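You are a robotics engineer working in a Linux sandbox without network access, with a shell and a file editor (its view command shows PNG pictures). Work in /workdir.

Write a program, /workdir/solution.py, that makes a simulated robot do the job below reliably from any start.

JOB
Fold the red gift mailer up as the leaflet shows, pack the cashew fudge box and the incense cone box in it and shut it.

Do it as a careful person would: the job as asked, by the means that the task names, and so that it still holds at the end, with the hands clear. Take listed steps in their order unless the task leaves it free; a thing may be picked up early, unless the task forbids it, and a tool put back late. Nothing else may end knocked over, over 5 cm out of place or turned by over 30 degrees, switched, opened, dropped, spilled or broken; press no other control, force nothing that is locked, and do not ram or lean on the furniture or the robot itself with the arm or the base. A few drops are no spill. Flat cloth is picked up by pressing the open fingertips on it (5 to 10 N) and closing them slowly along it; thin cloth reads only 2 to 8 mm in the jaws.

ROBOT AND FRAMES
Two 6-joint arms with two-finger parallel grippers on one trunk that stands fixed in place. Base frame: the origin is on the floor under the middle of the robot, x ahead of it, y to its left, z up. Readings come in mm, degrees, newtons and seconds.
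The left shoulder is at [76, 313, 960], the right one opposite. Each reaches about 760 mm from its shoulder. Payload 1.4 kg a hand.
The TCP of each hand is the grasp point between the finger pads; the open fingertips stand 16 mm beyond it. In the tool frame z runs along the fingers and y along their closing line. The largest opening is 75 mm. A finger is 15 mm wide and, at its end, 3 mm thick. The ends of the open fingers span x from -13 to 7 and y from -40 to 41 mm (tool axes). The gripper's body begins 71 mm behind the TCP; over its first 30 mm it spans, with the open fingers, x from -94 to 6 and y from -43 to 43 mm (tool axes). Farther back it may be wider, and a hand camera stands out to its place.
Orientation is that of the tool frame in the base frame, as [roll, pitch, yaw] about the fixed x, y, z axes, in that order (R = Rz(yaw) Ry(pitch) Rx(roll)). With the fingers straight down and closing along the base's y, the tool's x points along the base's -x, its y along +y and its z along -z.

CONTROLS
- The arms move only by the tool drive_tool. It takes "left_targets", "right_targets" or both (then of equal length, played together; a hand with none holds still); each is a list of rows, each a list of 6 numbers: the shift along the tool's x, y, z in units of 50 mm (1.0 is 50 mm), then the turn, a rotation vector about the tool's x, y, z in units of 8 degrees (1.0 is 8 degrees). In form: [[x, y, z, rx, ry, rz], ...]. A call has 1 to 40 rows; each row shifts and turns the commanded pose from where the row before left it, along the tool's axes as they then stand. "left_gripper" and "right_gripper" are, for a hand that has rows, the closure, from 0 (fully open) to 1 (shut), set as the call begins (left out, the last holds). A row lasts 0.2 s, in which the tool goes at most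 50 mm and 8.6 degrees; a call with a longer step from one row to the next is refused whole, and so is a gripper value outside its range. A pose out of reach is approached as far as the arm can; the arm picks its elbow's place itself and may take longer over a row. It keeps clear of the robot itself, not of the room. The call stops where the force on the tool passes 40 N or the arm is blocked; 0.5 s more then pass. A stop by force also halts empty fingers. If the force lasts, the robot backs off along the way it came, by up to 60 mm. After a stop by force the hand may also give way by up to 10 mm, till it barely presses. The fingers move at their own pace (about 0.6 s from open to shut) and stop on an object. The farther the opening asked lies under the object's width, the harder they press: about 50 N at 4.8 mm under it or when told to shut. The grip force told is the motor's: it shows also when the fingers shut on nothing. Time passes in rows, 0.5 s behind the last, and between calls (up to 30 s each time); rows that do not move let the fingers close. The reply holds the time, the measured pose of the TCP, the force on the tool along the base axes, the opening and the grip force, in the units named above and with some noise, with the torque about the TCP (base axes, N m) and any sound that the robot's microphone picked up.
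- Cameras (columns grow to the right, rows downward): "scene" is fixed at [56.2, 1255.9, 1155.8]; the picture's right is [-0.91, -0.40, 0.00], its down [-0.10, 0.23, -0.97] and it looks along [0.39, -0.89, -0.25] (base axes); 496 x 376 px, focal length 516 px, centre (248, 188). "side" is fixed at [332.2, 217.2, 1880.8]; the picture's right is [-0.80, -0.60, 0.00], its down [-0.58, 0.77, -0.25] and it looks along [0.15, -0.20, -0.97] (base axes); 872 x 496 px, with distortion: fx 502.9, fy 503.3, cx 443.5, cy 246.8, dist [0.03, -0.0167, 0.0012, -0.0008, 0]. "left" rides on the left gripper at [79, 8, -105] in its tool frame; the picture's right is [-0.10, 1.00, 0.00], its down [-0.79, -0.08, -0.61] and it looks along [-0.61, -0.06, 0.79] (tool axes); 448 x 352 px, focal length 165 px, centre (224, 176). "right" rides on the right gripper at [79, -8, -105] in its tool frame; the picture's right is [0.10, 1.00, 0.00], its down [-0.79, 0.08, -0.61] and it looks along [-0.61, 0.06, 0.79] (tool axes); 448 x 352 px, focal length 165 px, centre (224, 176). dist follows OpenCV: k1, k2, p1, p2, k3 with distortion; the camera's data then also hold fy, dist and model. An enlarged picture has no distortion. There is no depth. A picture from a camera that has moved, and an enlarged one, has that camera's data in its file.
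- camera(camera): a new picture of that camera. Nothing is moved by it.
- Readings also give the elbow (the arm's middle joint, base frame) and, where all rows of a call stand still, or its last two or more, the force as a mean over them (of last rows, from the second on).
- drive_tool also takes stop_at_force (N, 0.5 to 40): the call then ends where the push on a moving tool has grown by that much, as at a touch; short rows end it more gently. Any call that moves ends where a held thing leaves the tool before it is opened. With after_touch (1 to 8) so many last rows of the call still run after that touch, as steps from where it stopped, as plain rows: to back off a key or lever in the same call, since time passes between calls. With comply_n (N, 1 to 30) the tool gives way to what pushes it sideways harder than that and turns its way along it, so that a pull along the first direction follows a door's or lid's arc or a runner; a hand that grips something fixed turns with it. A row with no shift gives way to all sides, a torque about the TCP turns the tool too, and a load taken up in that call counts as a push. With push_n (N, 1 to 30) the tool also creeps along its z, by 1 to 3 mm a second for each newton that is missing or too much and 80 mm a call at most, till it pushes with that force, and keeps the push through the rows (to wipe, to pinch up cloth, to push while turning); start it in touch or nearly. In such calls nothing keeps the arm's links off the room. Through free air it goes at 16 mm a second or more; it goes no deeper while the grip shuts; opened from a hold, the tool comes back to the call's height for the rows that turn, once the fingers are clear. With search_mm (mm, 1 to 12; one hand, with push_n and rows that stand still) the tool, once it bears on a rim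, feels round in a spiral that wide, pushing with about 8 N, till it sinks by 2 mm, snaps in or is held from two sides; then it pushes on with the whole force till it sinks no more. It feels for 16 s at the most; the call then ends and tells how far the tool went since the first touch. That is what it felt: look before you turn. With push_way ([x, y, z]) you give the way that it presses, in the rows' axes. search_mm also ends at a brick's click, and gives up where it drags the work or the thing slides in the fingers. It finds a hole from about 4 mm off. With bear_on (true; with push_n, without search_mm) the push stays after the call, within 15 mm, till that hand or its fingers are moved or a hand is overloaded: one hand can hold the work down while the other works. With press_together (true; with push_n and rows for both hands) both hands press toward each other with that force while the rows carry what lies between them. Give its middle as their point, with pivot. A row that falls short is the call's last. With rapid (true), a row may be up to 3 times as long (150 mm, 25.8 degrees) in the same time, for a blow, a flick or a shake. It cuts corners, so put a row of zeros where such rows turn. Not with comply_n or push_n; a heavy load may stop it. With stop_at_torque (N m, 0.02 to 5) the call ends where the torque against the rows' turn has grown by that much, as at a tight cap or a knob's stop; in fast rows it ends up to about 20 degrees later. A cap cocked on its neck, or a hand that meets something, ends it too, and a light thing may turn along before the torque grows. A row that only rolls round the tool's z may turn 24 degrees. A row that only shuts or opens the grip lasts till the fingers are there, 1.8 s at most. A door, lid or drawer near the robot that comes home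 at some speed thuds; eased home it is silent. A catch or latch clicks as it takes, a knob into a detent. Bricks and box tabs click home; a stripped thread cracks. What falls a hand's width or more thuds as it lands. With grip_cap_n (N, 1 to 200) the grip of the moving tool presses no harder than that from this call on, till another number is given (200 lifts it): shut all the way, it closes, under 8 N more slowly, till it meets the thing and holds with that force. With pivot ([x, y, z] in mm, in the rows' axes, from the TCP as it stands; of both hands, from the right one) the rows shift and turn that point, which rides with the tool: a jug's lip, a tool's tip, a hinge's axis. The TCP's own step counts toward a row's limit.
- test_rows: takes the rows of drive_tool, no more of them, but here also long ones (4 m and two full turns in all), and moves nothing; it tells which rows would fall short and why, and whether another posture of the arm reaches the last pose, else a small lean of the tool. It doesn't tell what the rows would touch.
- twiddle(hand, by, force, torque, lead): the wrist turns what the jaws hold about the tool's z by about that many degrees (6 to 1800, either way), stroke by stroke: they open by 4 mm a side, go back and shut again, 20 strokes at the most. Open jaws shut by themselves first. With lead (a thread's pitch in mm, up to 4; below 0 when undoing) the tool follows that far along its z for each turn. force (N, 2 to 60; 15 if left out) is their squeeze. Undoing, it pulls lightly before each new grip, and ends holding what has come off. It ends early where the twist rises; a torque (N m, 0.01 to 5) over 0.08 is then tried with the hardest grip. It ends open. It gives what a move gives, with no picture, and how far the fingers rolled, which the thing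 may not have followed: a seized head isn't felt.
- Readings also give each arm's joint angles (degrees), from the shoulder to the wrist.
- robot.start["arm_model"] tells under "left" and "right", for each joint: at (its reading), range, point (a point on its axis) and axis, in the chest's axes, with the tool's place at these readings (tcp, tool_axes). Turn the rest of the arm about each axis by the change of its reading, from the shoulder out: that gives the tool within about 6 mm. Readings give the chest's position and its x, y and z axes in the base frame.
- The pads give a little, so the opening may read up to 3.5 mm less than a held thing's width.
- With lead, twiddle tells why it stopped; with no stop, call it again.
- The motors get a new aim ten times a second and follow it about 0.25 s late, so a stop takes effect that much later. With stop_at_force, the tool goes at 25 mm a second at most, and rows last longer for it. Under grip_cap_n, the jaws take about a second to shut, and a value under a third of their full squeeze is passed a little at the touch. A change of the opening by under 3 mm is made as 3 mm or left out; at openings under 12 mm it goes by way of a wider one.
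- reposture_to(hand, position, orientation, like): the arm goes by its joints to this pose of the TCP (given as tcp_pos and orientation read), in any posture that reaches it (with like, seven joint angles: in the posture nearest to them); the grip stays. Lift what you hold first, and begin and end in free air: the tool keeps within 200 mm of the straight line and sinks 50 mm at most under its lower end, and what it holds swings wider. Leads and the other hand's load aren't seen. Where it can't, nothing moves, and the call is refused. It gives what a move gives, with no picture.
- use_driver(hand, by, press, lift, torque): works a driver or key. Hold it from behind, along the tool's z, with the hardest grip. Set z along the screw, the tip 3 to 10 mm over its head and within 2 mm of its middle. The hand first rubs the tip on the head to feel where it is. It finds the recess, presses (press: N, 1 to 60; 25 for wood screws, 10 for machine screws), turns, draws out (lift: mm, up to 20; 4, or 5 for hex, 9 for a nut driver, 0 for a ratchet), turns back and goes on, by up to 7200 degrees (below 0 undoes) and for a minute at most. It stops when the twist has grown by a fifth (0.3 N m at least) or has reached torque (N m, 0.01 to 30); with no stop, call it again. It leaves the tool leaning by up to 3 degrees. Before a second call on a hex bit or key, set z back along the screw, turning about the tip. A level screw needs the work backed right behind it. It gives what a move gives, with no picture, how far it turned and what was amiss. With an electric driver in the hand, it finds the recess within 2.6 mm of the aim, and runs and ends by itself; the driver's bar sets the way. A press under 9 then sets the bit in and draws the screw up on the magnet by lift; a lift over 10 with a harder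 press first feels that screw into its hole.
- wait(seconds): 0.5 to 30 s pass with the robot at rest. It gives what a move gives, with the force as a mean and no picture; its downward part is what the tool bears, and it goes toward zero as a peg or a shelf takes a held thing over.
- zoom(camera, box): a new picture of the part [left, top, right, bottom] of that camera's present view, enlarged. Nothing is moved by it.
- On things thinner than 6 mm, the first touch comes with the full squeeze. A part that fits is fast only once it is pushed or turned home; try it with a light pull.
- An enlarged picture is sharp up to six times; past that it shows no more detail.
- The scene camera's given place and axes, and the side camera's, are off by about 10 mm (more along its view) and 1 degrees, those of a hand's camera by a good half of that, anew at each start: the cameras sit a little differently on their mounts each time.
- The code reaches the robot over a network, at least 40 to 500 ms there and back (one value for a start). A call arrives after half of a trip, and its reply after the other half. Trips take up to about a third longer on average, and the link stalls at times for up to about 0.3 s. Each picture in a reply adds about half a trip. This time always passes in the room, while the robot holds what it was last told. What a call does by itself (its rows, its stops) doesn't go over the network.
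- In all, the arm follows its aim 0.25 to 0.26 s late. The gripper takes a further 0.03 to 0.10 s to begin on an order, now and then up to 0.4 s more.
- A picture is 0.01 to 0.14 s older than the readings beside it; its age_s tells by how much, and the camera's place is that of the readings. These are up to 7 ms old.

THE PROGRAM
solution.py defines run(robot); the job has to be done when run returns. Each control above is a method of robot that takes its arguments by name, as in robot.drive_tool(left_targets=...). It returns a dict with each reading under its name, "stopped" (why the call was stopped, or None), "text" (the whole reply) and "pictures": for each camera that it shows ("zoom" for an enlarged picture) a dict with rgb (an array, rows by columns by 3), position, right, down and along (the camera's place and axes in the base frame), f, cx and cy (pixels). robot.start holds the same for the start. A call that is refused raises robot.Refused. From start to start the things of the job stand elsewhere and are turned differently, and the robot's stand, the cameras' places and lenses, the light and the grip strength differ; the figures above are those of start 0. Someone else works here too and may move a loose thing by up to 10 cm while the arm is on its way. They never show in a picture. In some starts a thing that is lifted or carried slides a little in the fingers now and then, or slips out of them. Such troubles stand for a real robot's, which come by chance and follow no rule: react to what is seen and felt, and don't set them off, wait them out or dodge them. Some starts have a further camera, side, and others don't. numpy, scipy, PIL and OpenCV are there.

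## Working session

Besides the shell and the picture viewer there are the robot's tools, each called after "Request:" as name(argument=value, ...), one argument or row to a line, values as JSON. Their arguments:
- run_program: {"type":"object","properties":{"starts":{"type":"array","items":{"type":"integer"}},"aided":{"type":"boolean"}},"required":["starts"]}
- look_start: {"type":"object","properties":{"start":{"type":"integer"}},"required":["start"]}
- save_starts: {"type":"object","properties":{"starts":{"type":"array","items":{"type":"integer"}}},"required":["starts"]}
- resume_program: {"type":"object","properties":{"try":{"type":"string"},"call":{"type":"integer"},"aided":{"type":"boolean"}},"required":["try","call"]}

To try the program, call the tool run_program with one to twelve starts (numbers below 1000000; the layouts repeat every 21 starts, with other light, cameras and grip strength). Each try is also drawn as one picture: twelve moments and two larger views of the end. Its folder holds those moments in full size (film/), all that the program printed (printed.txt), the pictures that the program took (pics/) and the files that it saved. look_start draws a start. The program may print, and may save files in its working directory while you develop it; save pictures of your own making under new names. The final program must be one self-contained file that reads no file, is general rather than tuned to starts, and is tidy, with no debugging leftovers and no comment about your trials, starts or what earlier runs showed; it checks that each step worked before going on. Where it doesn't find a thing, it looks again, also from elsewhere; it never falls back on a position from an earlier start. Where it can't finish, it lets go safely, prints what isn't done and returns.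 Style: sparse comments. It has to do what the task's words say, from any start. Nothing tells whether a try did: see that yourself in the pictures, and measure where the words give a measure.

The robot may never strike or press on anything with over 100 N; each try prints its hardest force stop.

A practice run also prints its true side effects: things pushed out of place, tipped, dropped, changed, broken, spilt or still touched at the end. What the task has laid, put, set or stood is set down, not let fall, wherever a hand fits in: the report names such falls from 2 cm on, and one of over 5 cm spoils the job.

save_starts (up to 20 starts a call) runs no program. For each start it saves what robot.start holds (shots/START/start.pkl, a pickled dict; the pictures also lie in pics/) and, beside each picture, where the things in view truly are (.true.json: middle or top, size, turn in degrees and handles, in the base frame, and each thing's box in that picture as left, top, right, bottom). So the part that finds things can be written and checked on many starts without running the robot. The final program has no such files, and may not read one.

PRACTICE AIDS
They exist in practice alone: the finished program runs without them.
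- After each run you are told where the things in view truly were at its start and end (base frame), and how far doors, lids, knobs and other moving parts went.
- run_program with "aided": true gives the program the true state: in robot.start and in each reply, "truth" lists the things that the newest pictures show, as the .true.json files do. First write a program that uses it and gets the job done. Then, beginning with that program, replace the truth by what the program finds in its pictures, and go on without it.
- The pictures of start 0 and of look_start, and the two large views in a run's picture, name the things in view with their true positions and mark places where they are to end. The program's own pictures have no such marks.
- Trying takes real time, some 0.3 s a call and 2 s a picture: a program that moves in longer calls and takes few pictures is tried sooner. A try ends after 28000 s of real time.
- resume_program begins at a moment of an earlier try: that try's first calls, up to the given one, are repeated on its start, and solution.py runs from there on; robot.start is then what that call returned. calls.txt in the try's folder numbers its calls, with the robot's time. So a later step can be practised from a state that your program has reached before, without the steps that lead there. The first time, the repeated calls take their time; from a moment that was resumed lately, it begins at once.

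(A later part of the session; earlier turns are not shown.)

```bash
cd /workdir && cat src/g_steps.py
```

```text
# --------------------------------------------------------------- the steps

# Where the arms reach the mailer best for each kind of work: x, y and turn.
FOR_WALLS, FOR_ROLLING = (433, 188, -4), (400, 202, -92)
FOR_PACKING, FOR_SHUTTING = (375, 135, -120), (435, 200, -10)
FOR_EARS = {"L": (380, 255, -83), "R": (375, 255, -95)}
FOR_WINGS = {"L": (415, 195, -80), "R": (415, 200, -92)}

# The hand's lean at each angle of a flap that it folds.
LEANS = {
    "earFL": [(-62, 10, 25, 15), (-20, 12, 30, 12), (20, 20, 27, 3), (70, 30, 10, 0), (110, 30, -3, -10),
              (155, 27, -13, -30)],
    "earBL": [(-62, 20, -5, -110), (-20, 22, -8, -100), (20, 38, 3, -75), (70, 38, 16, -60), (110, 34, 26, -43),
              (155, 28, 39, -28)],
    "earFR": [(-62, -14, 20, 0), (-20, -17, 26, 0), (20, -35, 30, 0), (70, -48, 15, -25), (110, -48, 3, -45),
              (155, -46, -8, -55)],
    "earBR": [(-62, -50, -10, -90), (-20, -45, -13, -90), (20, -41, 0, -105), (70, -40, 10, -120),
              (110, -35, 25, -135), (155, -31, 42, -138)],
    "wingL": [(-30, 20, -8, -75), (0, 25, -10, -75), (40, 28, -5, -60), (80, 28, 5, -45), (120, 25, 18, -30),
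              (145, 25, 28, -15), (170, 25, 35, -15)],
    "wingR": [(-30, -40, -10, -150), (0, -45, -15, -150), (40, -35, -5, -150), (80, -28, 5, -150),
              (120, -25, 20, -140), (145, -25, 30, -135), (170, -30, 40, -145)]}


def lean_at(name, angle):
    angles, *columns = vec(LEANS[name]).T
    return lean(*[np.interp(angle, angles, column) for column in columns])


class Job(Bench):
    """Each step tells whether it has worked; attempt counts its repeats."""

    def hand_of(self, name):
        return self.left if name[-1] == "L" else self.right

    def survey(self, attempt):
        gauge = Gauge(self.body)
        self.mailer = gauge.calibrate()
        cameras = [FixedCamera(self.body, name) for name in self.body.robot.start["pictures"] if name not in HANDS]
        self.cameras = [camera for camera in cameras if camera.align(self.mailer)]
        wide = [camera.view(block((220, 850), (-480, 600), [self.mailer.place[2, 3]])) for camera in self.cameras]
        self.table = Table(gauge.views + 3 * wide, self.mailer)
        boxes = [find_box(gauge.views[:2] + wide, name, self.table.z) for name in GOODS]
        if all(boxes):
            self.table.mark_tray(*[place[:3, 3] for place, _ in boxes])
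        return True

    def slide_blank(self, attempt):
        arm, goal = self.left, self.table.spot(self.mailer, FOR_WALLS)
        for _ in range(5):
            if apart(self.mailer.place, goal) < 20 + 6 * attempt:
                return True
            leg, pad = plan_slide(arm, self.table, self.mailer.place, goal)
            arm.opening, arm.point = 75, TIP
            self.approach((arm, shift(0, 0, 65) @ pad))
            if apart(self.mailer.place, leg[0]) > 12:
                continue
            self.move(arm, shift(0, 0, 8) @ pad, (pad, -20 * EZ))
            way = leg @ pad
            ahead = unit(np.gradient(way[:, :3, 3], axis=0))
            self.body.move(arm, *zip(way, 7.5 * ahead - 20 * EZ), step=4)
            T = arm.tool() @ shift(TIP) @ inv(pad)
            self.mailer.place = flat_pose(*T[:2, 3], yaw_of(T), self.table.z)
            self.lift_off(arm)
            self.look()
        return False

    def ready(self, flap, length):
        flap.arm.opening, flap.arm.point = 75, vec(-5, 37.5 * flap.arm.side, 16)
        return flap.arm, flap.arc(0, length + 8, (5,), up=60)

    def scoop(self, flap, length, attempt):
        """Raise a flat flap's edge by friction and tilt one fingertip in under it."""
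        arm, hand, push = flap.arm, (4.5, 0, 6), 5 + 0.8 * attempt
        self.move(arm, self.ready(flap, length)[1], flap.arc(0, length + 7, hand, up=6))
        self.move(arm, *[flap.arc(0, length + gap, hand, force, -2, -1.5) for gap, force in ((7, 0), (1, 3), (-1, push))],
                  step=3)
        edge, lift = self.read(flap)[1], (push, 0.65 + 0.3 * attempt, 12.5)
        self.move(arm, flap.arc(0, edge, hand, push), flap.arc(0, edge, hand, *lift), step=3)
        for hand in ((3, -25, 8), (15, -25, 0), (30, -24, -6), (46, -20, -10)):
            self.move(arm, flap.arc(0, edge, hand, *lift), turn=3)
        angle, radius = self.read(flap)
        if radius * cosd(angle) > edge - 5:
            raise Failed("the fingertip did not get under the edge")

    def crease_front(self, attempt):
        arm, other, R = self.right, self.left, lean(0, -30, 180)
        flap = Flap(arm, {}, "F", -70)
        if not self.slide_blank(attempt + 1):
            return False
        other.opening, other.point = 0, TIP
        self.approach((other, at((-60, 80, 70), R)), self.ready(flap, 63))
        self.press_on(other, (-60, 80), R, (0, -3, -20))
        self.scoop(flap, 63, attempt)
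        self.move(arm, flap.arc(0, 57, (54, -20, -8), 2, 0.7, 14), flap.arc(0, 48, (56, -15, -5), 1.5, 0.7, 12),
                  flap.arc(0, 47, (54, -12, -4), up=6), step=4, turn=3)
        self.lift_off(other, at((-60, 80, 38), R), at((-60, 5, 40), R))
        self.press_on(other, (-60, 5), R, (0, -3, -22))
        self.move(arm, flap.arc(15, 49, (50, -12, -4), 1, 5), step=4, turn=3)
        for force in (6, 8, 10, 12):
            self.move(arm, flap.arc(28, 52, (50, -8, -3), 1, force), step=4, turn=3)
            if self.read(flap)[0] > 26:
                break
        self.move(arm, flap.arc(36, 50, (50, -6), 0, 4.5), flap.arc(10, 55, (48,)), flap.arc(10, 75, (48,)),
                  flap.arc(40, 110, (40,)), step=6)
        self.lift_off(other)
        return self.look(F=25)["F"] > 13

    def crease_back(self, attempt):
        arm, other, R = self.left, self.right, lean(5, 38, 180)
        flap = Flap(arm, {}, "B", -40)
        other.opening, other.point = 0, TIP
        self.approach(self.ready(flap, 239.3), (other, at((-40, -22, 70), R)))
        self.press_on(other, (-40, -22), R, (0, 3, -22))
        self.scoop(flap, 239.3, attempt)
        self.move(arm, flap.arc(8, 236, (50, -20, -8), 2, 1.5), flap.arc(20, 230, (52, -25, -3), 1.5, 2),
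                  flap.arc(35, 222, (50, -25), 1, 2), flap.arc(50, 220, (45, -25), 0, 1),
                  flap.arc(68, 220, (45, -25), 0, 1), step=8, turn=3)
        self.move(arm, *[flap.arc(a, 220, (48, -25)) for a in (55, 40, 20)], flap.arc(20, 265, (48, -25)))
        self.lift_off(other, up=60)
        return self.look(B=33)["B"] > 18

    def crank(self, flap, angles, radius, hand, force):
        """Push a wall round, harder where it trails."""
        for angle in angles:
            for _ in range(3):
                self.move(flap.arm, flap.arc(angle, radius, hand(angle), 0, force), step=7)
                lag = angle - self.read(flap)[0]
                force = np.clip(force + 0.15 * np.radians(lag) * radius, 0, 11)
                if lag < 15:
                    break

    def overfold(self, flap, radius, hand, top, slant):
        """Press a wall far past upright, so that it springs back to upright."""
        force, angle, way = 10, 138, flap.axes @ (0, -sind(slant), -cosd(slant))
        while angle < top - 1 and force < 32:
            force = min(force + np.clip((top - angle) / 2, 2, 6), 32)
            self.move(flap.arm, (flap.arc(min(angle + 6, top), radius, hand)[0], force * way), rest=1)
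            angle, reached = self.read(flap)
            if not radius - 20 < reached < radius + 15:
                break
        self.move(flap.arm, (flap.arc(145, radius, hand)[0], 7 * way))

    def raise_back(self, attempt):
        arm, other, R, hand = self.left, self.right, lean(0, 52, 180), (50, -33)
        flap, start = Flap(arm, {}, "B", -40), self.mailer.folds["B"]
        if start < 60:
            way = [flap.arc(start - 12, 265, hand)]
            way += [flap.arc(a, 215, hand, 0, max(a - 20, 0) / 60) for a in np.linspace(start - 12, 92, 8)]
        else:
            way = [flap.arc(min(start, 90) - 18, 140, hand)]
        arm.opening, other.opening, arm.point, other.point = 0, 0, TIP, TIP
        self.approach((arm, way[0]), (other, at((-40, -40, 55), R)))
        self.press_on(other, (-40, -40), R, (0, 3, -20))
        self.move(arm, *way, flap.arc(90, 140, hand, 1, 2), flap.arc(88, 56, hand, 2, 4))
        self.crank(flap, (100, 115, 130), 53, lambda a: (95 - a / 2, a / 4 - 42), 4.5)
        self.move(arm, (flap.arc(135, 53, (28, -9))[0], vec(0, -3.3, -9)))
        self.lift_off(other, at((-40, -75, 38), R), at((-40, -150, 70), lean(0, 58, 180)),
                      at((20, -235, 80), lean(0, 40, 180)))
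        self.mailer.folds["B"] = 145
        self.go(other, PARK)
        self.overfold(flap, 53, (20, -5), 162 + 4 * attempt, 18)
        self.move(arm, *[flap.arc(a, 55, (90 - a / 2, -15), (a - 85) / 25, (a - 85) / 16) for a in (130, 115, 100, 85)],
                  flap.arc(62, 65, (50, -20)), step=6)
        self.move(arm, self.where(arm, arm.goal) @ shift(0, 0, -60))
        return self.look(B=92, earBL=-40, earBR=-40)["B"] > 89 - 3 * attempt

    def raise_front(self, attempt):
        arm, other, R = self.right, self.left, lean(11, 5, 180)
        flap, start = Flap(arm, {}, "F", -25), min(self.mailer.folds["F"], 85)
        low = max(8, start - 17)
        arm.opening, other.opening, arm.point, other.point = 0, 0, TIP, TIP
        self.approach((arm, flap.arc(max(40, low), 110, (45,))), (other, at((-62, 12, 75), R)))
        self.press_on(other, (-62, 12), R, (0, -2, -20))
        self.move(arm, flap.arc(low + 4, 78, (48,)), flap.arc(low - 1, 72, (48,)), flap.arc(low + 1, 58, (48,)))
        self.move(arm, flap.arc(low + 2, 50, (51, -4)))
        self.crank(flap, np.arange(136, low + 10, -18)[::-1], 48, lambda a: (52, -4), 4.5 if start < 50 else 2)
        self.move(arm, (flap.arc(141, 50, (50, -4))[0], vec(0, 4, -11)))
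        self.lift_off(other, at((-80, 10, 80), R), at((-145, 3, 130), lean(5, 2, 180)))
        self.overfold(flap, 48, (34, -4), 162 + 4 * attempt, 13)
        self.move(arm, *[flap.arc(a, 50, (40, -4), (a - 85) / 25, (a - 85) / 14) for a in (130, 115, 100, 85)],
                  flap.arc(60, 55, (40,)), step=6)
        self.move(arm, flap.arc(60, 110, (30,)))
        return self.look(F=88, earFL=-35, earFR=-35)["F"] > 84 - 3 * attempt

    def eased(self, arm, name, angles, way):
        other, start = self.body.other(arm), self.mailer.folds[name]
        poses = ease(arm, [self.world(stop)[0] for stop in way],
                     [self.mailer.bent(**{name: max(a + 8, start)}) for a in angles], other, [other.goal])
        return [(T, force) for T, (_, force) in zip(inv(self.mailer.place) @ poses, way)]

    def fold_ear(self, attempt, name):
        arm = self.hand_of(name)
        self.tow(self.body.other(arm), FOR_EARS[name[-1]])
        self.clamp(self.body.other(arm))
        folds, top = self.mailer.folds, 160 + 3 * attempt
        start = min(folds[name], 90)

        def stop(a, radius, height):
            flap = Flap(arm, folds, name, WALLS[name[-2]] * (61.5 + height))
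            return flap.polar(a, radius, lean_at(name, a), across=np.clip((a - start) / 50, 0, 1))

        angles = np.r_[start - 30, np.arange(top, start - 25, -20)[::-1]]
        arm.opening, arm.point = 0, TIP
        way = self.eased(arm, name, angles, [stop(start - 30, 47, 38)] + [
            stop(a, np.interp(a, (20, 100), (43, 38)), np.interp(a, (20, 65, top), (13, 21, 10))) for a in angles[1:]])
        self.travel(arm, way[0])
        self.follow(arm, *way[1:])
        back = [shift(0, 0, max(way[-1][0][2, 3] - T[2, 3], -5) * (a > 85)) @ T
                for a, (T, _) in zip(angles, way) if a > 45][::-1]
        self.move(arm, *back, shift(0, 0, 60) @ back[-1] @ shift(0, 0, -20))
        return self.look(**{name: 88})[name] > 76 - 7 * attempt

    def crease_side(self, attempt, side):
        arm, name = self.hand_of(side), "outer" + side
        other, flap = self.body.other(arm), Flap(arm, {}, name, SV)
        self.tow(other, FOR_EARS["L"])
        self.clamp(other)
        self.move(other, (self.where(other, other.goal), vec(2.5 * SIDES[side], 0, -17)))
        self.approach(self.ready(flap, 131.6))
        self.scoop(flap, 131.6, attempt)
        self.move(arm, flap.arc(9, 127, (50, -20, -8), 2, 1.5), flap.arc(20, 118, (52, -25, -3), 1.5, 2),
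                  flap.arc(35, 114, (50, -25), 1, 2),
                  *[flap.arc(a, 112, (tilt, -25), 0, 1.5) for a, tilt in ((50, 45), (70, 32), (88, 25))], step=8, turn=3)
        self.move(arm, flap.arc(70, 112, (30, -25)), flap.arc(50, 112, (45, -25)), flap.arc(33, 114, (52, -25)),
                  flap.arc(33, 152, (50, -25)), step=10)
        return self.look(**{name: 42})[name] > 22

    def roll_side(self, attempt, side):
        """Stand the outer wall up, roll the inner wall over the ears and squeeze till both tabs click."""
        arm, s = self.hand_of(side), SIDES[side]
        self.tow(self.left, FOR_ROLLING)
        self.clamp(self.body.other(arm))

        def stop(inside, z, tilt=0, push=0, down=0, v=-8):
            return at((s * (103.2 - inside), v, z), about(1, s * tilt) @ lean(0, 26, -90), (-s * push, 0, -down))

        def jaws(opening):
            arm.opening, arm.point = opening, vec(0, s * opening / 2, 16)

        low, tilt = min(self.mailer.folds["outer" + side], 55) - 11, 12 * (s > 0)
        jaws(56)
        self.travel(arm, stop(-145, 110, 25))
        self.move(arm, stop(-146 * cosd(low - 3), 146 * sind(low - 3), 28), stop(-116 * cosd(low), 116 * sind(low), 28),
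                  stop(-76, 82, 28, 0.3, -0.3), stop(-44, 100, 24, 0.6), stop(-8, 105, 18, 1, 0.5), step=9)
        self.follow(arm, stop(10, 104, 14, 2.2, 2), stop(24, 98, 8 + tilt / 2, 2.8, 3.5), stop(35, 88, 4 + tilt, 2, 4),
                    stop(41, 76, tilt, 1, 4), stop(42, 65, tilt, 0, 4), most=5, step=5)
        for a in (115, 135, 150, 162):
            jaws(11 + 35 * sind(a))
            self.move(arm, stop(8 + 35 * sind(a), 68 + 35 * cosd(a), tilt * sind(a), 0, 4 * sind(a)), rest=1, step=5)
        self.body.heard, arm.point = "", TIP
        for z in (19, 35) * 3:
            arm.opening = 28
            self.move(arm, stop(5, z, v=-2), step=8, rest=1)
            self.body.grip(arm, 8, 5)
            self.move(arm, stop(3.5, z - 8, down=11, v=-2), step=3, rest=1)
            self.move(arm, stop(3.5, z - 4, v=-2))
            if self.body.heard.count("click") > 1:
                break
        self.body.grip(arm, 36)
        self.move(arm, stop(3.5, 85, v=-8), stop(-25, 115, v=-35))
        folds = self.look(**{"outer" + side: 90, "top" + side: 81, "inner" + side: 98.5})
        return folds["outer" + side] > 80

    def pack(self, attempt, name):
        arm = self.right
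        self.tow(arm, FOR_PACKING)
        self.unclamp()
        hold, size = self.pick(arm, name)
        v, roll = (21, 21) if "fudge" in name else (-24, -9)

        def stop(z, force=0):
            p = (0, v - (roll > 0) * z / 7, CARD + z + size[1] / 2 * abs(sind(roll)) + size[2] / 2 * cosd(roll))
            return pose(about(0, roll), p) @ shift(0, 0, -size[2] / 2) @ hold, -force * EZ

        self.approach((arm, stop(85)))
        self.move(arm, stop(30), stop(6), step=8)
        self.body.settle(arm)
        self.move(arm, stop(0, 3), step=3)
        arm.load = arm.load[:0]
        self.body.grip(arm, size[1] + 6, 4, grip_cap_n=200)
        self.move(arm, stop(20), stop(85), step=8)
        return True

    def seek(self, arm, name):
        found = find_box([take_view(self.body, arm)], name, self.table.z)
        if not found:
            raise Failed(f"the {name} is not to be seen")
        return found

    def pick(self, arm, name):
        """Take a box across its width; gives the hand's pose on it and its size."""
        arm.opening, arm.point = 75, TIP
        self.go(arm, PARK)
        place, size = self.seek(arm, name)
        for _ in range(4):
            options = [(flat_pose(0, 0, half), pose(lean(-tilt, 0, 0), (-4, 0, size[2] - 10.5)))
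                       for tilt in (28, 34, 40) for half in (0, 180)]
            rooms = [room_in_joints(arm.angles(shift([0 * EZ, 60 * EZ]) @ place @ turn @ hold @ shift(-TIP))).min()
                     for turn, hold in options]
            turn, hold = options[np.minimum(rooms, 10).argmax()]
            self.travel(arm, inv(self.mailer.place) @ shift(0, 0, 55) @ place @ turn @ hold)
            before = place @ turn
            place, size = self.seek(arm, name)
            place = min(place, place @ flat_pose(0, 0, 180), key=lambda T: apart(T, before))
            if apart(place, before) < 20:
                break
        self.body.move(arm, shift(0, 0, 30) @ place @ hold, step=8)
        self.body.settle(arm)
        self.body.move(arm, place @ hold, step=8)
        self.body.settle(arm)
        self.body.grip(arm, 0, 7, grip_cap_n=12)
        if abs(arm.width - size[1]) > 6:
            raise Failed(f"the {name} is not in the jaws")
        arm.load = np.c_[carry(shift(TIP) @ inv(hold), block(np.linspace(-45, 45, 5), (-14, 14), [9])), [15] * 10]
        self.body.move(arm, shift(0, 0, 60) @ place @ hold)
        return hold, size

    def fold_wing(self, attempt, side):
        arm, name = self.hand_of(side), "wing" + side
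        self.tow(self.body.other(arm), FOR_WINGS[side])
        self.clamp(self.body.other(arm))
        folds = self.mailer.folds
        angles = np.r_[-30, -30, np.linspace(0, 165 + 2 * attempt, 12)]
        arm.opening, arm.point = 0, TIP
        way = self.eased(arm, name, angles, [
            Flap(arm, folds, name, 174.6 + 40 * (i == 0)).polar(a, 38, lean_at(name, a), np.interp(a, (0, 30, 60, 90), (0, 1, 1, 0)),
                                                                np.interp(a, (0, 30, 60), (0, 4, 3)))
            for i, a in enumerate(angles)])
        self.travel(arm, way[0])
        self.follow(arm, *way[1:], most=4)
        self.move(arm, (way[-1][0], 2 * way[-1][1]), rest=1)
        back = [T for a, (T, _) in zip(angles, way) if a > 50][::-1]
        self.move(arm, *back, back[-1] @ shift(0, 0, -40))
        return self.look(**{name: 92})[name] > 86 - 4 * attempt

    def fold_tuck(self, attempt):
        arm = self.left
        self.tow(arm, FOR_SHUTTING)
        self.unclamp()

        def hold(angle):
            return panel_poses(self.mailer.folds | {"tuck": angle})["tuck"] @ pose(
                facing((sind(48), -cosd(48), 0), -EY), (-15, 270, 0))

        self.pinch(arm, hold(self.mailer.folds["tuck"]), 45, 60)
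        self.move(arm, *[(hold(a), vec(0, back, -8)) for a, back in ((0, 0), (25, 2.5), (50, 1.5), (80, 1.5))], turn=4)
        self.move(arm, (hold(60), vec(0, 0.5, -6)), hold(44))
        self.let_go(arm, 30, 60)
        return self.look(tuck=40)["tuck"] > 24

    def shut_lid(self, attempt):
        """One finger bends the tuck in, the other pushes the lid; the hand carries both down."""
        arm, tuck = self.left, self.mailer.folds["tuck"]

        def on(panel, reach, lid, bend, roll, press=0, off=0):
            T = panel_poses(self.mailer.folds | {"lid": lid, "tuck": bend})[panel]
            return at(carry(T, PANELS[panel][1] + (-15, reach, -2.5 - off)), about(0, -roll) @ lean(20, 0, 180),
                      press * T[:3, 2])

        def jaws(opening, finger):
            arm.opening, arm.point = opening, vec(6, finger * opening / 2, 16)

        jaws(75, -1)
        self.approach((arm, on("tuck", 44, 0, tuck, 35, off=25)))
        self.follow(arm, on("tuck", 44, 0, tuck, 35), on("tuck", 42, 10, tuck + 6, 35, 2.5),
                    on("tuck", 40, 14, 68, 35, 5), on("tuck", 39, 10, 92, 35, 6), on("tuck", 39, 7, 110, 35, 5.5))
        jaws(49, -1)
        self.move(arm, on("tuck", 39, 7, 113, 35, 5.5), rest=2)
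        self.follow(arm, *[(on("tuck", 39, lid, 116, max(42 - lid, -33))[0], vec(0, back, -down)) for lid, back, down in (
            (16, -0.5, 6), (26, -1.5, 6.5), (38, -0.5, 6), (50, 0.5, 5.5), (60, 1, 5), (68, 1, 4.5), (78, 0.5, 4.5))])
        jaws(49, 1)
        reach = norm(self.where(arm)[1:3, 3] - (61.5, 64.6))
        for opening, lid, roll in ((49, 76, -18), (58, 77, 0), (75, 78, 4)):
            jaws(opening, 1)
            self.move(arm, on("lid", reach, lid, 0, roll, 6.5), turn=4, rest=1)
        self.move(arm, on("lid", reach, 90, 0, 4, 7), on("lid", reach, 90, 0, 4, 14), step=4, rest=1)
        self.lift_off(arm)
        return self.look(lid=90, tuck=89)["lid"] > 84

    def steps(self):
        return [("find the blank", self.survey), ("lay the blank ready", self.slide_blank),
                ("crease the front wall", self.crease_front), ("crease the back wall", self.crease_back),
                ("stand the back wall up", self.raise_back), ("stand the front wall up", self.raise_front),
                *[(f"fold the {wall} {hand} ear in", self.fold_ear, "ear" + (wall[0] + hand[0]).upper())
                  for hand in HANDS[::-1] for wall in ("back", "front")],
                ("fold the left wall up", self.crease_side, "L"), ("fold the right wall up", self.crease_side, "R"),
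                ("lock the right wall", self.roll_side, "R"), ("lock the left wall", self.roll_side, "L"),
                *[("pack the " + name, self.pack, name) for name in GOODS],
                ("fold the left wing", self.fold_wing, "L"), ("fold the right wing", self.fold_wing, "R"),
                ("fold the tuck flap", self.fold_tuck), ("shut the lid", self.shut_lid)]

    def carry_out(self, title, step, *details):
        for attempt in range(4):
            try:
                if step(attempt, *details):
                    return True
            except Failed as trouble:
                print(f"{title}: {trouble}")
                self.back_off()
        return False


def run(robot):
    job = Job(robot)
    steps = job.steps()
    while steps and job.carry_out(*steps[0]):
        steps.pop(0)
    job.back_off()
    if steps:
        print("Not done: " + ", ".join(step[0] for step in steps))
```

```bash
cd /workdir && cat dev/dry.py dev/hooks.py dev/mk.py dev/aid.py dev/ed.py dev/last.sh dev/geo.py dev/lay.py dev/lib.py
```

```text
# dry.py layouts... [-v] : ideal robot, no physics; per step joint room and gaps. SHOW=step draws that step
import os,sys,pickle,traceback,glob,json,time
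exec(compile(''.join(open(f).read() for f in sorted(glob.glob('/workdir/src/*.py'))),'solution','exec')); exec(open('/workdir/dev/geo.py').read())
V='-v' in sys.argv; IMS=[]; SHOW=eval(os.environ.get('SHOW','-1')); exec(os.environ.get('SET',''))
class Fake:
    class Refused(Exception): pass
    def __getattr__(s,n): return lambda **k:dict(s.start,text='clock',stopped=None)
MOV={1:[],2:['F','earF'],3:['B','earB','lid','wing','tuck'],4:['B','earB','lid','wing','tuck'],5:['F','earF'],6:['earBR'],7:['earFR'],8:['earBL'],9:['earFL'],10:['outerL','topL','innerL'],11:['outerR','topR','innerR'],12:['outerR','topR','innerR','earFR','earBR'],13:['outerL','topL','innerL','earFL','earBL'],16:['wingL'],17:['wingR'],18:['tuck'],19:['tuck','lid','wing']}
def drive(s,plans,rest=0,**o):
    n=max(len(p) for p in plans.values()); w=[f.name for f in traceback.extract_stack()[::-1] if f.filename=='solution' and f.name not in('move','swing','track','pursue','follow','go')][0]; S['t']+=.2*(n+rest)+.8; S['n']+=1
    def note(k,v): S[k]=min(S.get(k,(999,)),v+(w,))
    for i in range(n):
        for a,p in plans.items():
            if p: a.q,a.force=p[min(i,len(p)-1)]; a.goal=a.sent=a.q; m=np.minimum(a.q-LOWEST,HIGHEST-a.q); note('room',(round(m.min()),a.name[0]+str(m.argmin()+1)))
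        if i%3==0 or i==n-1:
            P=[arm_parts(x,x.q,x.opening) for x in s.arms.values()]; Q=P[a.side<0]; note('arms',armgap(*P)); note('beam',armgap(Q[:-1],[block((-75,156),(-400,400),(830,895))])[:2])
            note('table',min((round(p[:,2].min()-740),k) for k,p in zip(PN,Q) if k not in('f0','f1')))
            for k,(g,part) in gaps([p+1000*(x in('f0','f1')) for x,p in zip(PN,Q)],J.mailer.folds,J.mailer.place,12).items():
                if k!='table' and w!='tow' and not k.startswith(tuple(MOV.get(K,[]))): note('card',(g,a.name[0]+part,k))
    for a in plans:
        a.width=W if o.get('grip_cap_n')==12 or len(a.load) else max(a.opening,2.5); note('lag',(-round(abs(a.command(a.q,a.force)-a.q).max()),a.name[0]))
    s.heard+='click'
    if K==SHOW: IMS.append(draw([arm_parts(x,x.q,x.opening) for x in s.arms.values()],J.mailer.folds,J.mailer.place,eye=eval(os.environ.get('EYE','(1,.1,.35)')),size=320))
Body.drive=drive
def look(s,**k): s.mailer.folds|=k; S['looks']+=1; return s.mailer.folds
Bench.look=look
_sc=Job.scoop
def scoop(*a):
    try: _sc(*a)
    except Failed as e:
        if 'under' not in str(e): raise
Job.scoop=scoop
def seek(s,arm,name):
    global W
    W=GOODS[name][1]; return flat_pose(*T[name]['centre'][:2],T[name]['yaw'],743),vec(GOODS[name])
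Job.seek=seek
exec(open('/workdir/dev/dry_extra.py').read())
for lay in [int(a) for a in sys.argv[1:] if a.isdigit()]:
    Fake.start=pickle.load(open(f'/workdir/shots/{lay}/start.pkl','rb')); J=Job(Fake()); T={}
    for f in glob.glob(f'/workdir/shots/{lay}/pics/*.true.json'): T|={t['name']:t for t in json.load(open(f))['things']}
    t=T['red gift mailer']; J.mailer=Mailer(flat_pose(*t['centre'][:2],t['yaw'],740)); J.table=Table([View(Fake.start['pictures']['side'])],J.mailer); J.table.edge={1:332,0:295,5:298}.get(lay%21,245)
    J.table.taken[:,:110]=0; J.table.mark_tray(*[vec(T[n]['centre']) for n in GOODS]); tot=0
    for a in J.body.arms.values(): a.q=a.goal=a.sent=PARK
    for K,(title,step,*d) in list(enumerate(J.steps()))[1:int(os.environ.get('STOP',99))]:
        S=dict(t=0,n=0,looks=0)
        try: step(0,*d)
        except Failed as e: print(lay,K,'FAILED',e,[f'{f.name}:{f.lineno}' for f in traceback.extract_tb(sys.exc_info()[2])][1:]); break
        bad={k:v for k,v in S.items() if isinstance(v,tuple) and v[0]<dict(room=4,arms=20,beam=15,table=10,card=6,lag=-14)[k]}; tot+=S['t']
        if V or bad: print(lay,K,title,J.mailer.place[:2,3].round(),*(['%ds %dc %dl'%(S['t'],S['n'],S['looks'])] if V else []),*[f'{k}={v}'.replace("'",'').replace(' ','') for k,v in bad.items()])
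    print(lay,'total %ds'%tot)
if IMS: sheet(IMS[::len(IMS)//15+1],5)
# dev hooks: TRUTH (use truth in look), STOP (last step index+1), SNAP (extra scene zooms after each drive in these steps)
TRUTH=False; STOP=99; SNAP=(); TRIES=4
def sh(a,tag=''):
    M=J.mailer.place
    log(r.n,tag,a.name[0],J.where(a,a.goal)[:3,3].round(),J.where(a)[:3,3].round(),'F',M[:3,:3].T@a.push(),'w',a.width)
def mline(m): return f"{m.place[:2,3]} {yaw_of(m.place):.1f} "+' '.join(f'{k}={v:.0f}' for k,v in m.folds.items() if abs(v)>=1.5)
def jpg(v): return cv2.imencode('.jpg',np.uint8(v.rgb),[cv2.IMWRITE_JPEG_QUALITY,97,cv2.IMWRITE_JPEG_SAMPLING_FACTOR,cv2.IMWRITE_JPEG_SAMPLING_FACTOR_444])[1]
_fit=fit_mailer; _look=Bench.look; _read=Bench.read; _find=find_box; _drive=Body.drive
def true_state(m):
    if 'red gift mailer' not in r.seen: return None
    return Mailer(shift(*J.off,J.table.z-740)@r.mailer(),m.folds|{k:r.truth[k]['now'] for k in CREASES if k in r.seen})
def fit_mailer(views,mailer,*a,**k):
    t=true_state(mailer); t0=time.process_time()
    dump(dict(views=[(jpg(v),v.f,v.centre,v.T,v.hidden) for v in views],guess=mailer,args=a,true=t,seen=r.seen,step=J.step,force=[norm(x.force) for x in(L,R)],q=[L.q,R.q],width=[L.width,R.width],tilt=r.truth.get('red gift mailer')),f'fit_{r.n:04d}.bin')
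    if TRUTH:
        out=_fit(views,t or mailer,{}); ok=out[1]>.7 and apart(out[0].place,(t or mailer).place)<8
        log(r.n,' look',mline(t or mailer),'| moved %.0f, fit off %.1f q=%.2f'%(apart(mailer.place,(t or mailer).place),apart(out[0].place,(t or mailer).place),out[1]),'unseen',[k for k in a[0] if k not in r.seen],'tilt',r.truth['red gift mailer']['tilt'])
        return (out[0] if ok else t or mailer),1
    out=_fit(views,mailer,*a,**k)
    log(r.n,' look',mline(out[0]),'q=%.2f'%out[1],'%.1fs'%(time.process_time()-t0),*(['| off %.1f'%apart(out[0].place,t.place)]+[f'{k}:{t.folds[k]:.0f}' for k in CREASES if k in r.seen and abs(t.folds[k]-out[0].folds[k])>3] if t else [])); return out
def look(s,**k):
    r.seen=set(); return _look(s,**k)
Bench.look=look
def read(s,flap):
    out=_read(s,flap); F=flap.axes.T@s.mailer.place[:3,:3].T@flap.arm.push(); log(r.n,'  read %.0f/%.1f'%out,(F@about(0,out[0]))[1:]); return out
Bench.read=read
def find_box(views,name,*a):
    out=_find(views,name,*a); t=r.truth.get(name); dump(dict(views=[(jpg(v),v.f,v.centre,v.T,v.hidden) for v in views],name=name,true=t,args=a),f'box_{r.n:04d}_{name[0]}.bin')
    log(r.n,' box',name[:6],out and (out[0][:3,3],round(yaw_of(out[0])),out[1][1]),t and (t['centre'],t['yaw'],t['tilt'])); return out
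def drive(s,plans,*a,**k):
    _drive(s,plans,*a,**k)
    for A in plans:
        if J.mailer is not None and J.step:
            print(r.n,J.step,sys._getframe(2).f_back.f_code.co_name,A.name[0],J.where(A,A.goal)[:3,3].round(),J.where(A)[:3,3].round(),(J.mailer.place[:3,:3].T@A.force).round(1),(J.mailer.place[:3,:3].T@A.push()).round(),A.width,s.reply[A.name+'_gripper_force'],file=_TRACE,flush=True)
            if J.step in SNAP: r.zoom(camera=A.name,box=[74,100,374,336]); print('    ',r.line(),file=_TRACE,flush=True)
Body.drive=drive
import sys
_TRACE=open('trace.txt','w')
def begin(robot):
    global r,J,b,L,R
    r=Spy(robot,N0); J=undump(base64.b64decode(STATE),r) if STATE else Job(r); b=J.body; L,R=b.left,b.right
    if STATE: b.read(robot.start)
    else: J.step=0; J.off=(0,0)
def run(robot):
    begin(robot); steps=J.steps()
    while J.step<min(STOP,len(steps)):
        title,step,*details=steps[J.step]; log('==',J.step,title,'call',r.n,f'{time.time()-r.t0:.0f}s','clock',b.reply.get('clock'))
        def logged(attempt,*a):
            if attempt>=TRIES: return False
            try: ok=step(attempt,*a)
            except Failed as e: log(r.n,'  FAILED',J.step,attempt,e); raise
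            if not ok: log(r.n,'  NOT OK',J.step,attempt)
            return ok
        if not J.carry_out(title,logged,*details): log('GAVE UP',J.step); break
        if not J.step:
            if 'red gift mailer' in r.truth: J.off=J.mailer.place[:2,3]-r.mailer()[:2,3]
            log(mline(J.mailer),'z',J.table.z,'off',J.off,'edge',J.table.edge,[c.name for c in J.cameras])
        J.step+=1; dump(J,f'ck_{J.step}_{r.n}.bin')
    if STOP>50: J.back_off()
    log('END',J.step,r.n,f'{time.time()-r.t0:.0f}s')
# mk.py 'CODE or file' [RUN STEP] : build a dev solution.py (optionally resuming a checkpoint; RUN like 080_start3)
import sys,glob,base64,re,json,os
os.chdir('/workdir')
s=''.join(open(f).read() for f in sorted(glob.glob('src/*.py')))+'\n'+open('dev/aid.py').read()+open('dev/hooks.py').read()
if len(sys.argv)>2:
    f=sorted(glob.glob(f'runs/{sys.argv[2]}/ck_{sys.argv[3]}_*.bin'))[-1]; n=int(f[:-4].split('_')[-1]); d=os.path.dirname(f)
    s+=f"N0={n}\nSTATE='{base64.b64encode(open(f,'rb').read()).decode()}'\n"; print('resume',d[5:],n)
else: s+="N0=0\nSTATE=None\n"
open('solution.py','w').write(s+(open(sys.argv[1]).read() if os.path.exists(sys.argv[1]) else sys.argv[1]+'\n'))
import pickle, time
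np.set_printoptions(precision=1, suppress=True, linewidth=220)
SH={'front wall':'F','back wall':'B','lid':'lid','tuck flap':'tuck','left lid wing':'wingL','right lid wing':'wingR','left front ear':'earFL','right front ear':'earFR','left back ear':'earBL','right back ear':'earBR','left outer wall':'outerL','right outer wall':'outerR','left wall top':'topL','right wall top':'topR','left inner wall':'innerL','right inner wall':'innerR'}
class Spy:
    def __init__(s,robot,n=0): s.r=robot; s.start=robot.start; s.Refused=robot.Refused; s.n=n; s.truth={}; s.fresh=set(); s.seen=set(); s.note(robot.start); s.t0=time.time()
    def note(s,r):
        s.fresh=set()
        for t in r.get('truth') or []:
            k=SH.get(t['name'][16:],t['name']); s.truth[k]=t; s.fresh.add(k); s.seen.add(k)
    def __getattr__(s,name):
        def f(**k):
            r=getattr(s.r,name)(**k); s.n+=1; s.note(r)
            if name in('drive_tool','reposture_to','wait'):
                odd=[l for l in r['text'].split('\n') if not l.startswith(('clock','left_','right_','chest','left joints','right joints'))]
                if odd: log('  !!',s.n,odd)
            return r
        return f
    def mailer(s):
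        t=s.truth['red gift mailer']; return flat_pose(*t['centre'][:2],t['yaw'],740)
    def line(s,keys=None):
        if 'red gift mailer' not in s.truth: return ''
        t=s.truth['red gift mailer']
        return f"M{[int(x) for x in t['centre']]} {t['yaw']:.0f} t{t['tilt']} "+' '.join(f"{k}={s.truth[k]['now']:.0f}"+('' if k in s.fresh else '?') for k in SH.values() if k in s.truth and (k in keys if keys else abs(s.truth[k]['now'])>=1))
_LOG=open('log.txt','w')
def log(*a): print(*a,file=_LOG,flush=True)
def zoom_at(robot,c,name,P,half):
    d=vec(P)-c['position']; z=d@c['along']
    x=c['cx']+c['f']*(d@c['right'])/z; y=c['cy']+c['f']*(d@c['down'])/z; H,W=c['rgb'].shape[:2]
    b=min(half*c['f']/z,H/2); a=b*W/H
    x=np.clip(x,a,W-a); y=np.clip(y,b,H-b)
    return robot.zoom(camera=name,box=[int(x-a),int(y-b),int(x+a),int(y+b)])
import io, base64, zlib
class _Pk(pickle.Pickler):
    def persistent_id(s,o):
        if isinstance(o,Spy): return '@robot'
        if isinstance(o,type) and o.__module__==Failed.__module__ and globals().get(o.__name__) is o: return o.__name__
class _Un(pickle.Unpickler):
    def persistent_load(s,n): return s.robot if n=='@robot' else globals()[n]
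def dump(o,name):
    f=io.BytesIO(); _Pk(f).dump(o); open(name,'wb').write(zlib.compress(f.getvalue(),1))
def undump(data,robot=None):
    u=_Un(io.BytesIO(zlib.decompress(data))); u.robot=robot; return u.load()
def ck(tag):
    dump(J,f'ck_{tag}_{r.n}.bin'); log('== ck',tag,r.n,f'{time.time()-r.t0:.0f}s')
def begin(robot):
    global r,J,b,L,R
    r=Spy(robot,N0)
    J=undump(base64.b64decode(STATE),r) if STATE else Job(r)
    b=J.body; L,R=b.left,b.right
    if STATE: b.read(robot.start)
    return J
def sh(a,tag=''):
    M=J.mailer.place
    log(r.n,tag,a.name[0],carry(inv(M),carry(a.tool(a.goal),a.point)),carry(inv(M),a.at()),'F',M[:3,:3].T@a.push(),'w',a.width)
def snap(u=0,v=0,h=40,half=170,cam='scene'):
    zoom_at(r,CAMS[cam],cam,carry(J.mailer.place,(u,v,h)),half); log(r.n,'snap',' '.join(f"{k}={r.truth[k]['now']:.0f}" for k in SH.values() if k in r.fresh and abs(r.truth[k]["now"])>=.5))
def mline(m):
    return f"{m.place[:3,3]} {yaw_of(m.place):.1f} "+' '.join(f'{k}={v:.0f}' for k,v in m.folds.items() if abs(v)>=1.5)
def show(*a,**k): pass
def dbg(*a): pass
import glob
def ed(a,b,n=1):
    fs=[f for f in glob.glob('/workdir/src/*.py') if a in open(f).read()]
    assert len(fs)==1,(len(fs),a); s=open(fs[0]).read(); assert s.count(a)==n,(s.count(a),a); open(fs[0],'w').write(s.replace(a,b))
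def redef(name,text):
    """replace a def/class (by its first line's start, with indentation) by text"""
    import re
    for f in glob.glob('/workdir/src/*.py'):
        s=open(f).read(); m=re.search(r'^( *)(def|class) '+name+r'\b',s,re.M)
        if m:
            e=re.search(r'\n+(?= {0,%d}\S)|\n*\Z'%len(m[1]),s[m.end():]); open(f,'w').write(s[:m.start()]+text.strip('\n')+s[m.end()+e.start():]); return
    assert 0,name
#!/bin/bash
# last.sh [N cols width] : log + montage of the last N pictures of the newest run (RUN=... to choose)
d=$(ls -d /workdir/runs/${RUN}* | tail -1); echo $d; [ -z "$Q" ] && cat $d/log.txt; rm -f /tmp/m.png
p=$(ls $d/pics/*.png 2>/dev/null | grep -v /000_ | grep "${G:-.}" | tail -${1:-6})
[ -n "$p" ] && python3 /workdir/dev/mont.py /tmp/m.png ${2:-3} ${3:-448} $p
true
from scipy.spatial import ConvexHull
import pickle
np.set_printoptions(precision=1, suppress=True, linewidth=220)
def arms():
    st=pickle.load(open('/workdir/shots/0/start.pkl','rb'))
    class X: start=st
    return list(Body(X).arms.values())
def _dots():
    D={}
    for k,(_,_,_,o) in PANELS.items():
        e=np.concatenate([np.linspace(a,b,int(norm(b-a)/2)+2)[:-1] for a,b in zip(o,np.roll(o,-1,0))])
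        g=[(x,y,0) for x in np.arange(o[:,0].min()+2,o[:,0].max(),4) for y in np.arange(o[:,1].min()+2,o[:,1].max(),4) if cv2.pointPolygonTest(np.float32(o[:,:2]),(x,y),False)>0]
        D[k]=np.r_[e,vec(g)]
    return D
DOTS=_dots()
PN=['f0','f1','f2','f3']*2+['plate','lump','stalk','cam','motor','j5','link4','j4','fore','upper']
def gaps(parts,folds,M,lim=25):
    """{panel:(gap,part)} under lim, and table"""
    Ps=panel_poses(folds,M); out={}
    W={k:carry(Ps[k],d) for k,d in DOTS.items()}
    for n,p in zip(PN,parts):
        t=p[:,2].min()-M[2,3]
        if t<out.get('table',(lim,))[0]: out['table']=(round(t),n)
        lo,hi=p.min(0)-lim,p.max(0)+lim; E=None
        for k,w in W.items():
            w=w[((w>lo)&(w<hi)).all(1)]
            if not len(w): continue
            if E is None: E=np.unique(ConvexHull(p).equations.round(4),axis=0)
            g=(w@E[:,:3].T+E[:,3]).max(1).min()-1.5
            if g<out.get(k,(lim,))[0]: out[k]=(round(g),n)
    return out
_DIRS=unit(np.random.default_rng(0).normal(size=(1500,3)))
def armgap(A,B):
    a=np.array([(p@_DIRS.T).min(0) for p in A]); b=np.array([(p@_DIRS.T).max(0) for p in B])
    g=(a[:,None]-b[None]).max(2); i,j=np.unravel_index(g.argmin(),g.shape); return round(g.min()),PN[i],PN[j]
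def draw(partsets,folds,M,eye=(1,.6,.8),size=400,span=620,centre=None):
    R=facing(-vec(eye),np.cross(-vec(eye),(0,0,1)) if abs(eye[2])<50 else (0,-1,0)); c=M[:3,3]+(0,0,90) if centre is None else centre
    im=np.full((size,size,3),235,'u1'); zb=np.full((size,size),1e9); yy,xx=np.mgrid[:size,:size]
    def face(p,col):
        d=(p-c)@R*size/span; d[:,:2]+=size/2; n=unit(np.cross(d,np.roll(d,-1,0)).sum(0))
        if abs(n[2])<.02: n[2]=.02
        m=np.zeros((size,size),'u1'); cv2.fillPoly(m,[np.int32(d[:,:2]*8)],1,shift=3)
        if len(p)>3: cv2.polylines(m,[np.int32(d[:,:2]*8)],True,2,shift=3)
        I=np.nonzero(m); z=np.clip(d[0,2]-((xx[I]-d[0,0])*n[0]+(yy[I]-d[0,1])*n[1])/n[2],d[:,2].min(),d[:,2].max()); ok=z<zb[I]; I=(I[0][ok],I[1][ok])
        zb[I]=z[ok]; im[I]=vec(col)*(.45+.55*abs(n@unit((.4,.5,.8))))*np.where(m[I]==2,.4,1)[:,None]
    Ps=panel_poses(folds,M)
    for k,v in PANELS.items(): face(carry(Ps[k],v[3]),(70,70,240))
    for parts,col in zip(partsets,((220,160,90),(110,200,110))):
        for p in parts:
            for s in ConvexHull(p).simplices: face(p[s],col)
    return im
def sheet(ims,cols=4,f='/tmp/m.png'):
    ims=ims+[0*ims[0]]*(-len(ims)%cols); cv2.imwrite(f,np.vstack([np.hstack(ims[i:i+cols]) for i in range(0,len(ims),cols)]))
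from scipy.spatial import cKDTree
def leans(toward,tilt,edge):
    G=np.array(np.meshgrid(toward,tilt,edge,indexing='ij')).reshape(3,-1).T
    return G,np.array([lean(*g) for g in G])
def rate(arm,T,opening,dots,others=(),skip=0,table=740):
    """per tool pose: joint room, card gap, arm gap, beam gap, table gap. skip: ignore finger balls with radius<=skip"""
    q=arm.angles(T); P,rad=arm_balls(arm,q,opening); k=rad>skip
    card=(cKDTree(dots).query(P[...,k,:],distance_upper_bound=90)[0].clip(0,90)-rad[k]-1.5).min(-1)
    gap=np.full(card.shape,99.)
    for O,ro in others:
        for o,r_ in zip(O,ro): gap=np.minimum(gap,(norm(P-o)-rad-r_).min(-1))
    return np.stack([room_in_joints(q),card,gap,(norm(P-np.clip(P,*BEAM))-rad).min(-1),(P[...,2]-rad-table)[...,rad>8].min(-1)],-1)
def top(G,S,need=(12,15,35,25,15),n=5):
    sc=(S-need).min(-1)
    for i in np.argsort(-sc)[:n]: print(G[i],S[i].round(),'score %.0f'%sc[i])
import pickle,glob,json,numpy as np,cv2
exec(''.join(open(f).read() for f in sorted(glob.glob('/workdir/src/[abcd]*.py'))))
ims=[]
for s in range(20):
    st=pickle.load(open(f'/workdir/shots/{s}/start.pkl','rb')); c=st['pictures']['side']
    X,Y=np.meshgrid(np.arange(800,100,-3.),np.arange(700,-500,-3.),indexing='ij'); P=np.stack([X,Y,0*X+740],-1)
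    d=(P-c['position'])@np.array([c['right'],c['down'],c['along']]).T
    K=np.array([[c['f'],0,c['cx']],[0,c.get('fy',c['f']),c['cy']],[0,0,1.]])
    p=cv2.projectPoints(d.reshape(-1,3),np.zeros(3),np.zeros(3),K,np.array(c.get('dist',[0]*5),float))[0].reshape(*X.shape,2).astype('f4')
    im=cv2.remap(np.ascontiguousarray(c['rgb'][...,::-1]),p,None,cv2.INTER_LINEAR)
    for x in (200,300): cv2.line(im,(0,(800-x)//3),(400,(800-x)//3),(255,255,0),1)
    cv2.putText(im,str(s),(3,18),0,.6,(0,255,255),2); ims.append(im)
cv2.imwrite('/tmp/m.png',np.vstack([np.hstack(ims[i:i+4]) for i in range(0,20,4)])); print({k:v for k,v in c.items() if k!='rgb'})
import glob
for _f in sorted(glob.glob('/workdir/src/*.py'))+['/workdir/dev/geo.py']: exec(compile(open(_f).read(),_f,'exec'))
L,R=arms()
```

```bash
cd /workdir && grep -n "^def " dev/y1.py dev/y2.py | head -80; awk '/^def outer/,/^def [a-np-z]/' dev/y1.py | tail -40
```

```text
dev/y1.py:1:def drag(M1):
dev/y1.py:9:def hold(a,p,H,f=(0,0,-20)):
dev/y1.py:12:def release(a,up=90):
dev/y1.py:34:def now(k): return r.truth.get(k,{'now':0})['now']
dev/y1.py:35:def on(panel,p,Rm):
dev/y1.py:37:def grab(a,T,opening=45,back=55):
dev/y1.py:39:def letgo(a,opening=40,back=55):
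dev/y1.py:41:def tow(a,M1):
dev/y1.py:44:def park(a):
dev/y1.py:46:def crease(name,v=0,u=0):
dev/y1.py:48:def arcp(C,a,rr,Q,f=0):
dev/y1.py:50:def arcr(C,A):
dev/y1.py:52:def back():
dev/y1.py:64:def front1():
dev/y1.py:72:def front2():
dev/y1.py:81:def turn(x,y,yaw):
dev/y1.py:83:def ear(A,name,top=158,reps=2):
dev/y1.py:96:def see(arms=None):
dev/y1.py:100:def need(**k):
dev/y1.py:103:def best(A,T,free=30,m=None,postures=None):
dev/y1.py:105:def jaw(A,o,*way,**k):
dev/y1.py:107:def W(s,v,z,Q,f=(0,0,0)): return J.at((-103.2+s,v,z),Q,f)
dev/y1.py:108:def tz(tag=''):
dev/y1.py:110:def pushB():
dev/y1.py:115:def pushF():
dev/y1.py:119:def press(N,tag):
dev/y1.py:122:def lower(c):
dev/y1.py:124:def outer(A,s):
dev/y1.py:128:def move(x,y,yaw,u=-25):
dev/y1.py:130:def holdL(u=-35):
dev/y1.py:132:def QA(roll,pitch,yaw=0): return about(0,roll)@about(1,-pitch)@lean(0,0,yaw)
dev/y1.py:133:def liftB(A,s,ang=87,N=9,a=70):
dev/y1.py:139:def servo(A,way,most,tries=3,tol=2):
dev/y1.py:145:def roll1():
dev/y1.py:150:def roll2():
dev/y1.py:155:def roll3():
dev/y1.py:159:def squeeze():
dev/y1.py:164:def fix():
dev/y1.py:171:def flatten(c,rr,Q,top=161,t=20):
dev/y1.py:178:def back2():
dev/y1.py:191:def front3():
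dev/y1.py:200:def crank(c,A,rr,Q,f,most=11):
dev/y1.py:206:def tl(x,y,e): return rot((y,-x,0))@about(2,e)@facing(-EZ,EX)
dev/y1.py:211:def ear2(A,name,top=150,reps=1):
dev/y1.py:221:def holdR():
dev/y1.py:223:def ear3(A,name,top=150,rr=35):
dev/y1.py:234:def holdL(u=-70):
dev/y1.py:236:def holdL(u=-52):
dev/y1.py:242:def ear3(A,name,top=158,rr=40):
dev/y1.py:251:def front4():
dev/y1.py:257:def ear3(A,name,top=160,rr=40):
dev/y1.py:266:def holdR():
dev/y1.py:268:def untl(T):
dev/y1.py:270:def earplan(A,name,top=160):
dev/y1.py:274:def earq(A,*names): return [A.angles(T@shift(-TIP)) for n in names for T,_ in earplan(A,n)[1]]
dev/y1.py:275:def ear3(A,name,top=160):
dev/y1.py:285:def holder(A,p,H,qs,N=20):
dev/y1.py:288:def say(*a): log(*a)
dev/y1.py:289:def clamp(A,u,t):
dev/y1.py:291:def tow2(A,x,y,yaw):
dev/y1.py:294:def bear(A,f=(0,0,-15)):
dev/y1.py:296:def roll(A,n):
dev/y1.py:310:def seat(A,n):
dev/y1.py:316:def peek(A,p,half=38):
dev/y1.py:318:def rollW(n,v=-8):
dev/y1.py:320:def rollrep(A,n,tag,z=1):
dev/y1.py:324:def rollA(A,n):
dev/y1.py:329:def rollB(A,n):
dev/y1.py:340:def pack(name):
dev/y1.py:352:def wing(A,name,top=165):
dev/y1.py:364:def lidrep(tag,A=None):
dev/y1.py:368:def tuck(top=80,al=75):
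dev/y1.py:372:def shut():
dev/y1.py:389:def shut():
dev/y1.py:407:def onT(th,t,N=0,k=0,off=0,rr=40):
dev/y1.py:410:def onL(th,f=(0,0),off=0,s=32):
dev/y1.py:412:def lidrep(tag,A=None):
dev/y1.py:415:def shut1():
dev/y1.py:420:def shut2():
dev/y2.py:1:def vrep(tag):
def outer(A,s):
    c=Crank(A,(s*103.2,0),90+90*s,-90); J.travel(A,c.ready(131.6,-5)); c.scoop(131.6,12,5,.6)
    b.move(A,*[c.arc(*w) for w in ((9,127,(50,-20,-8),2,1.5),(20,118,(52,-25,-3),1.5,2),(35,114,(50,-25),1,2),(50,112,(45,-25),0,1.5),(70,112,(32,-25),0,1.5),(88,112,(25,-25),0,1.5))],step=8,turn=3); c.rep(); c.flush(); tipzoom(A,130)
    lower(c); J.mailer.folds['outer'+'LR'[s>0]]=47
def move(x,y,yaw,u=-25):
```

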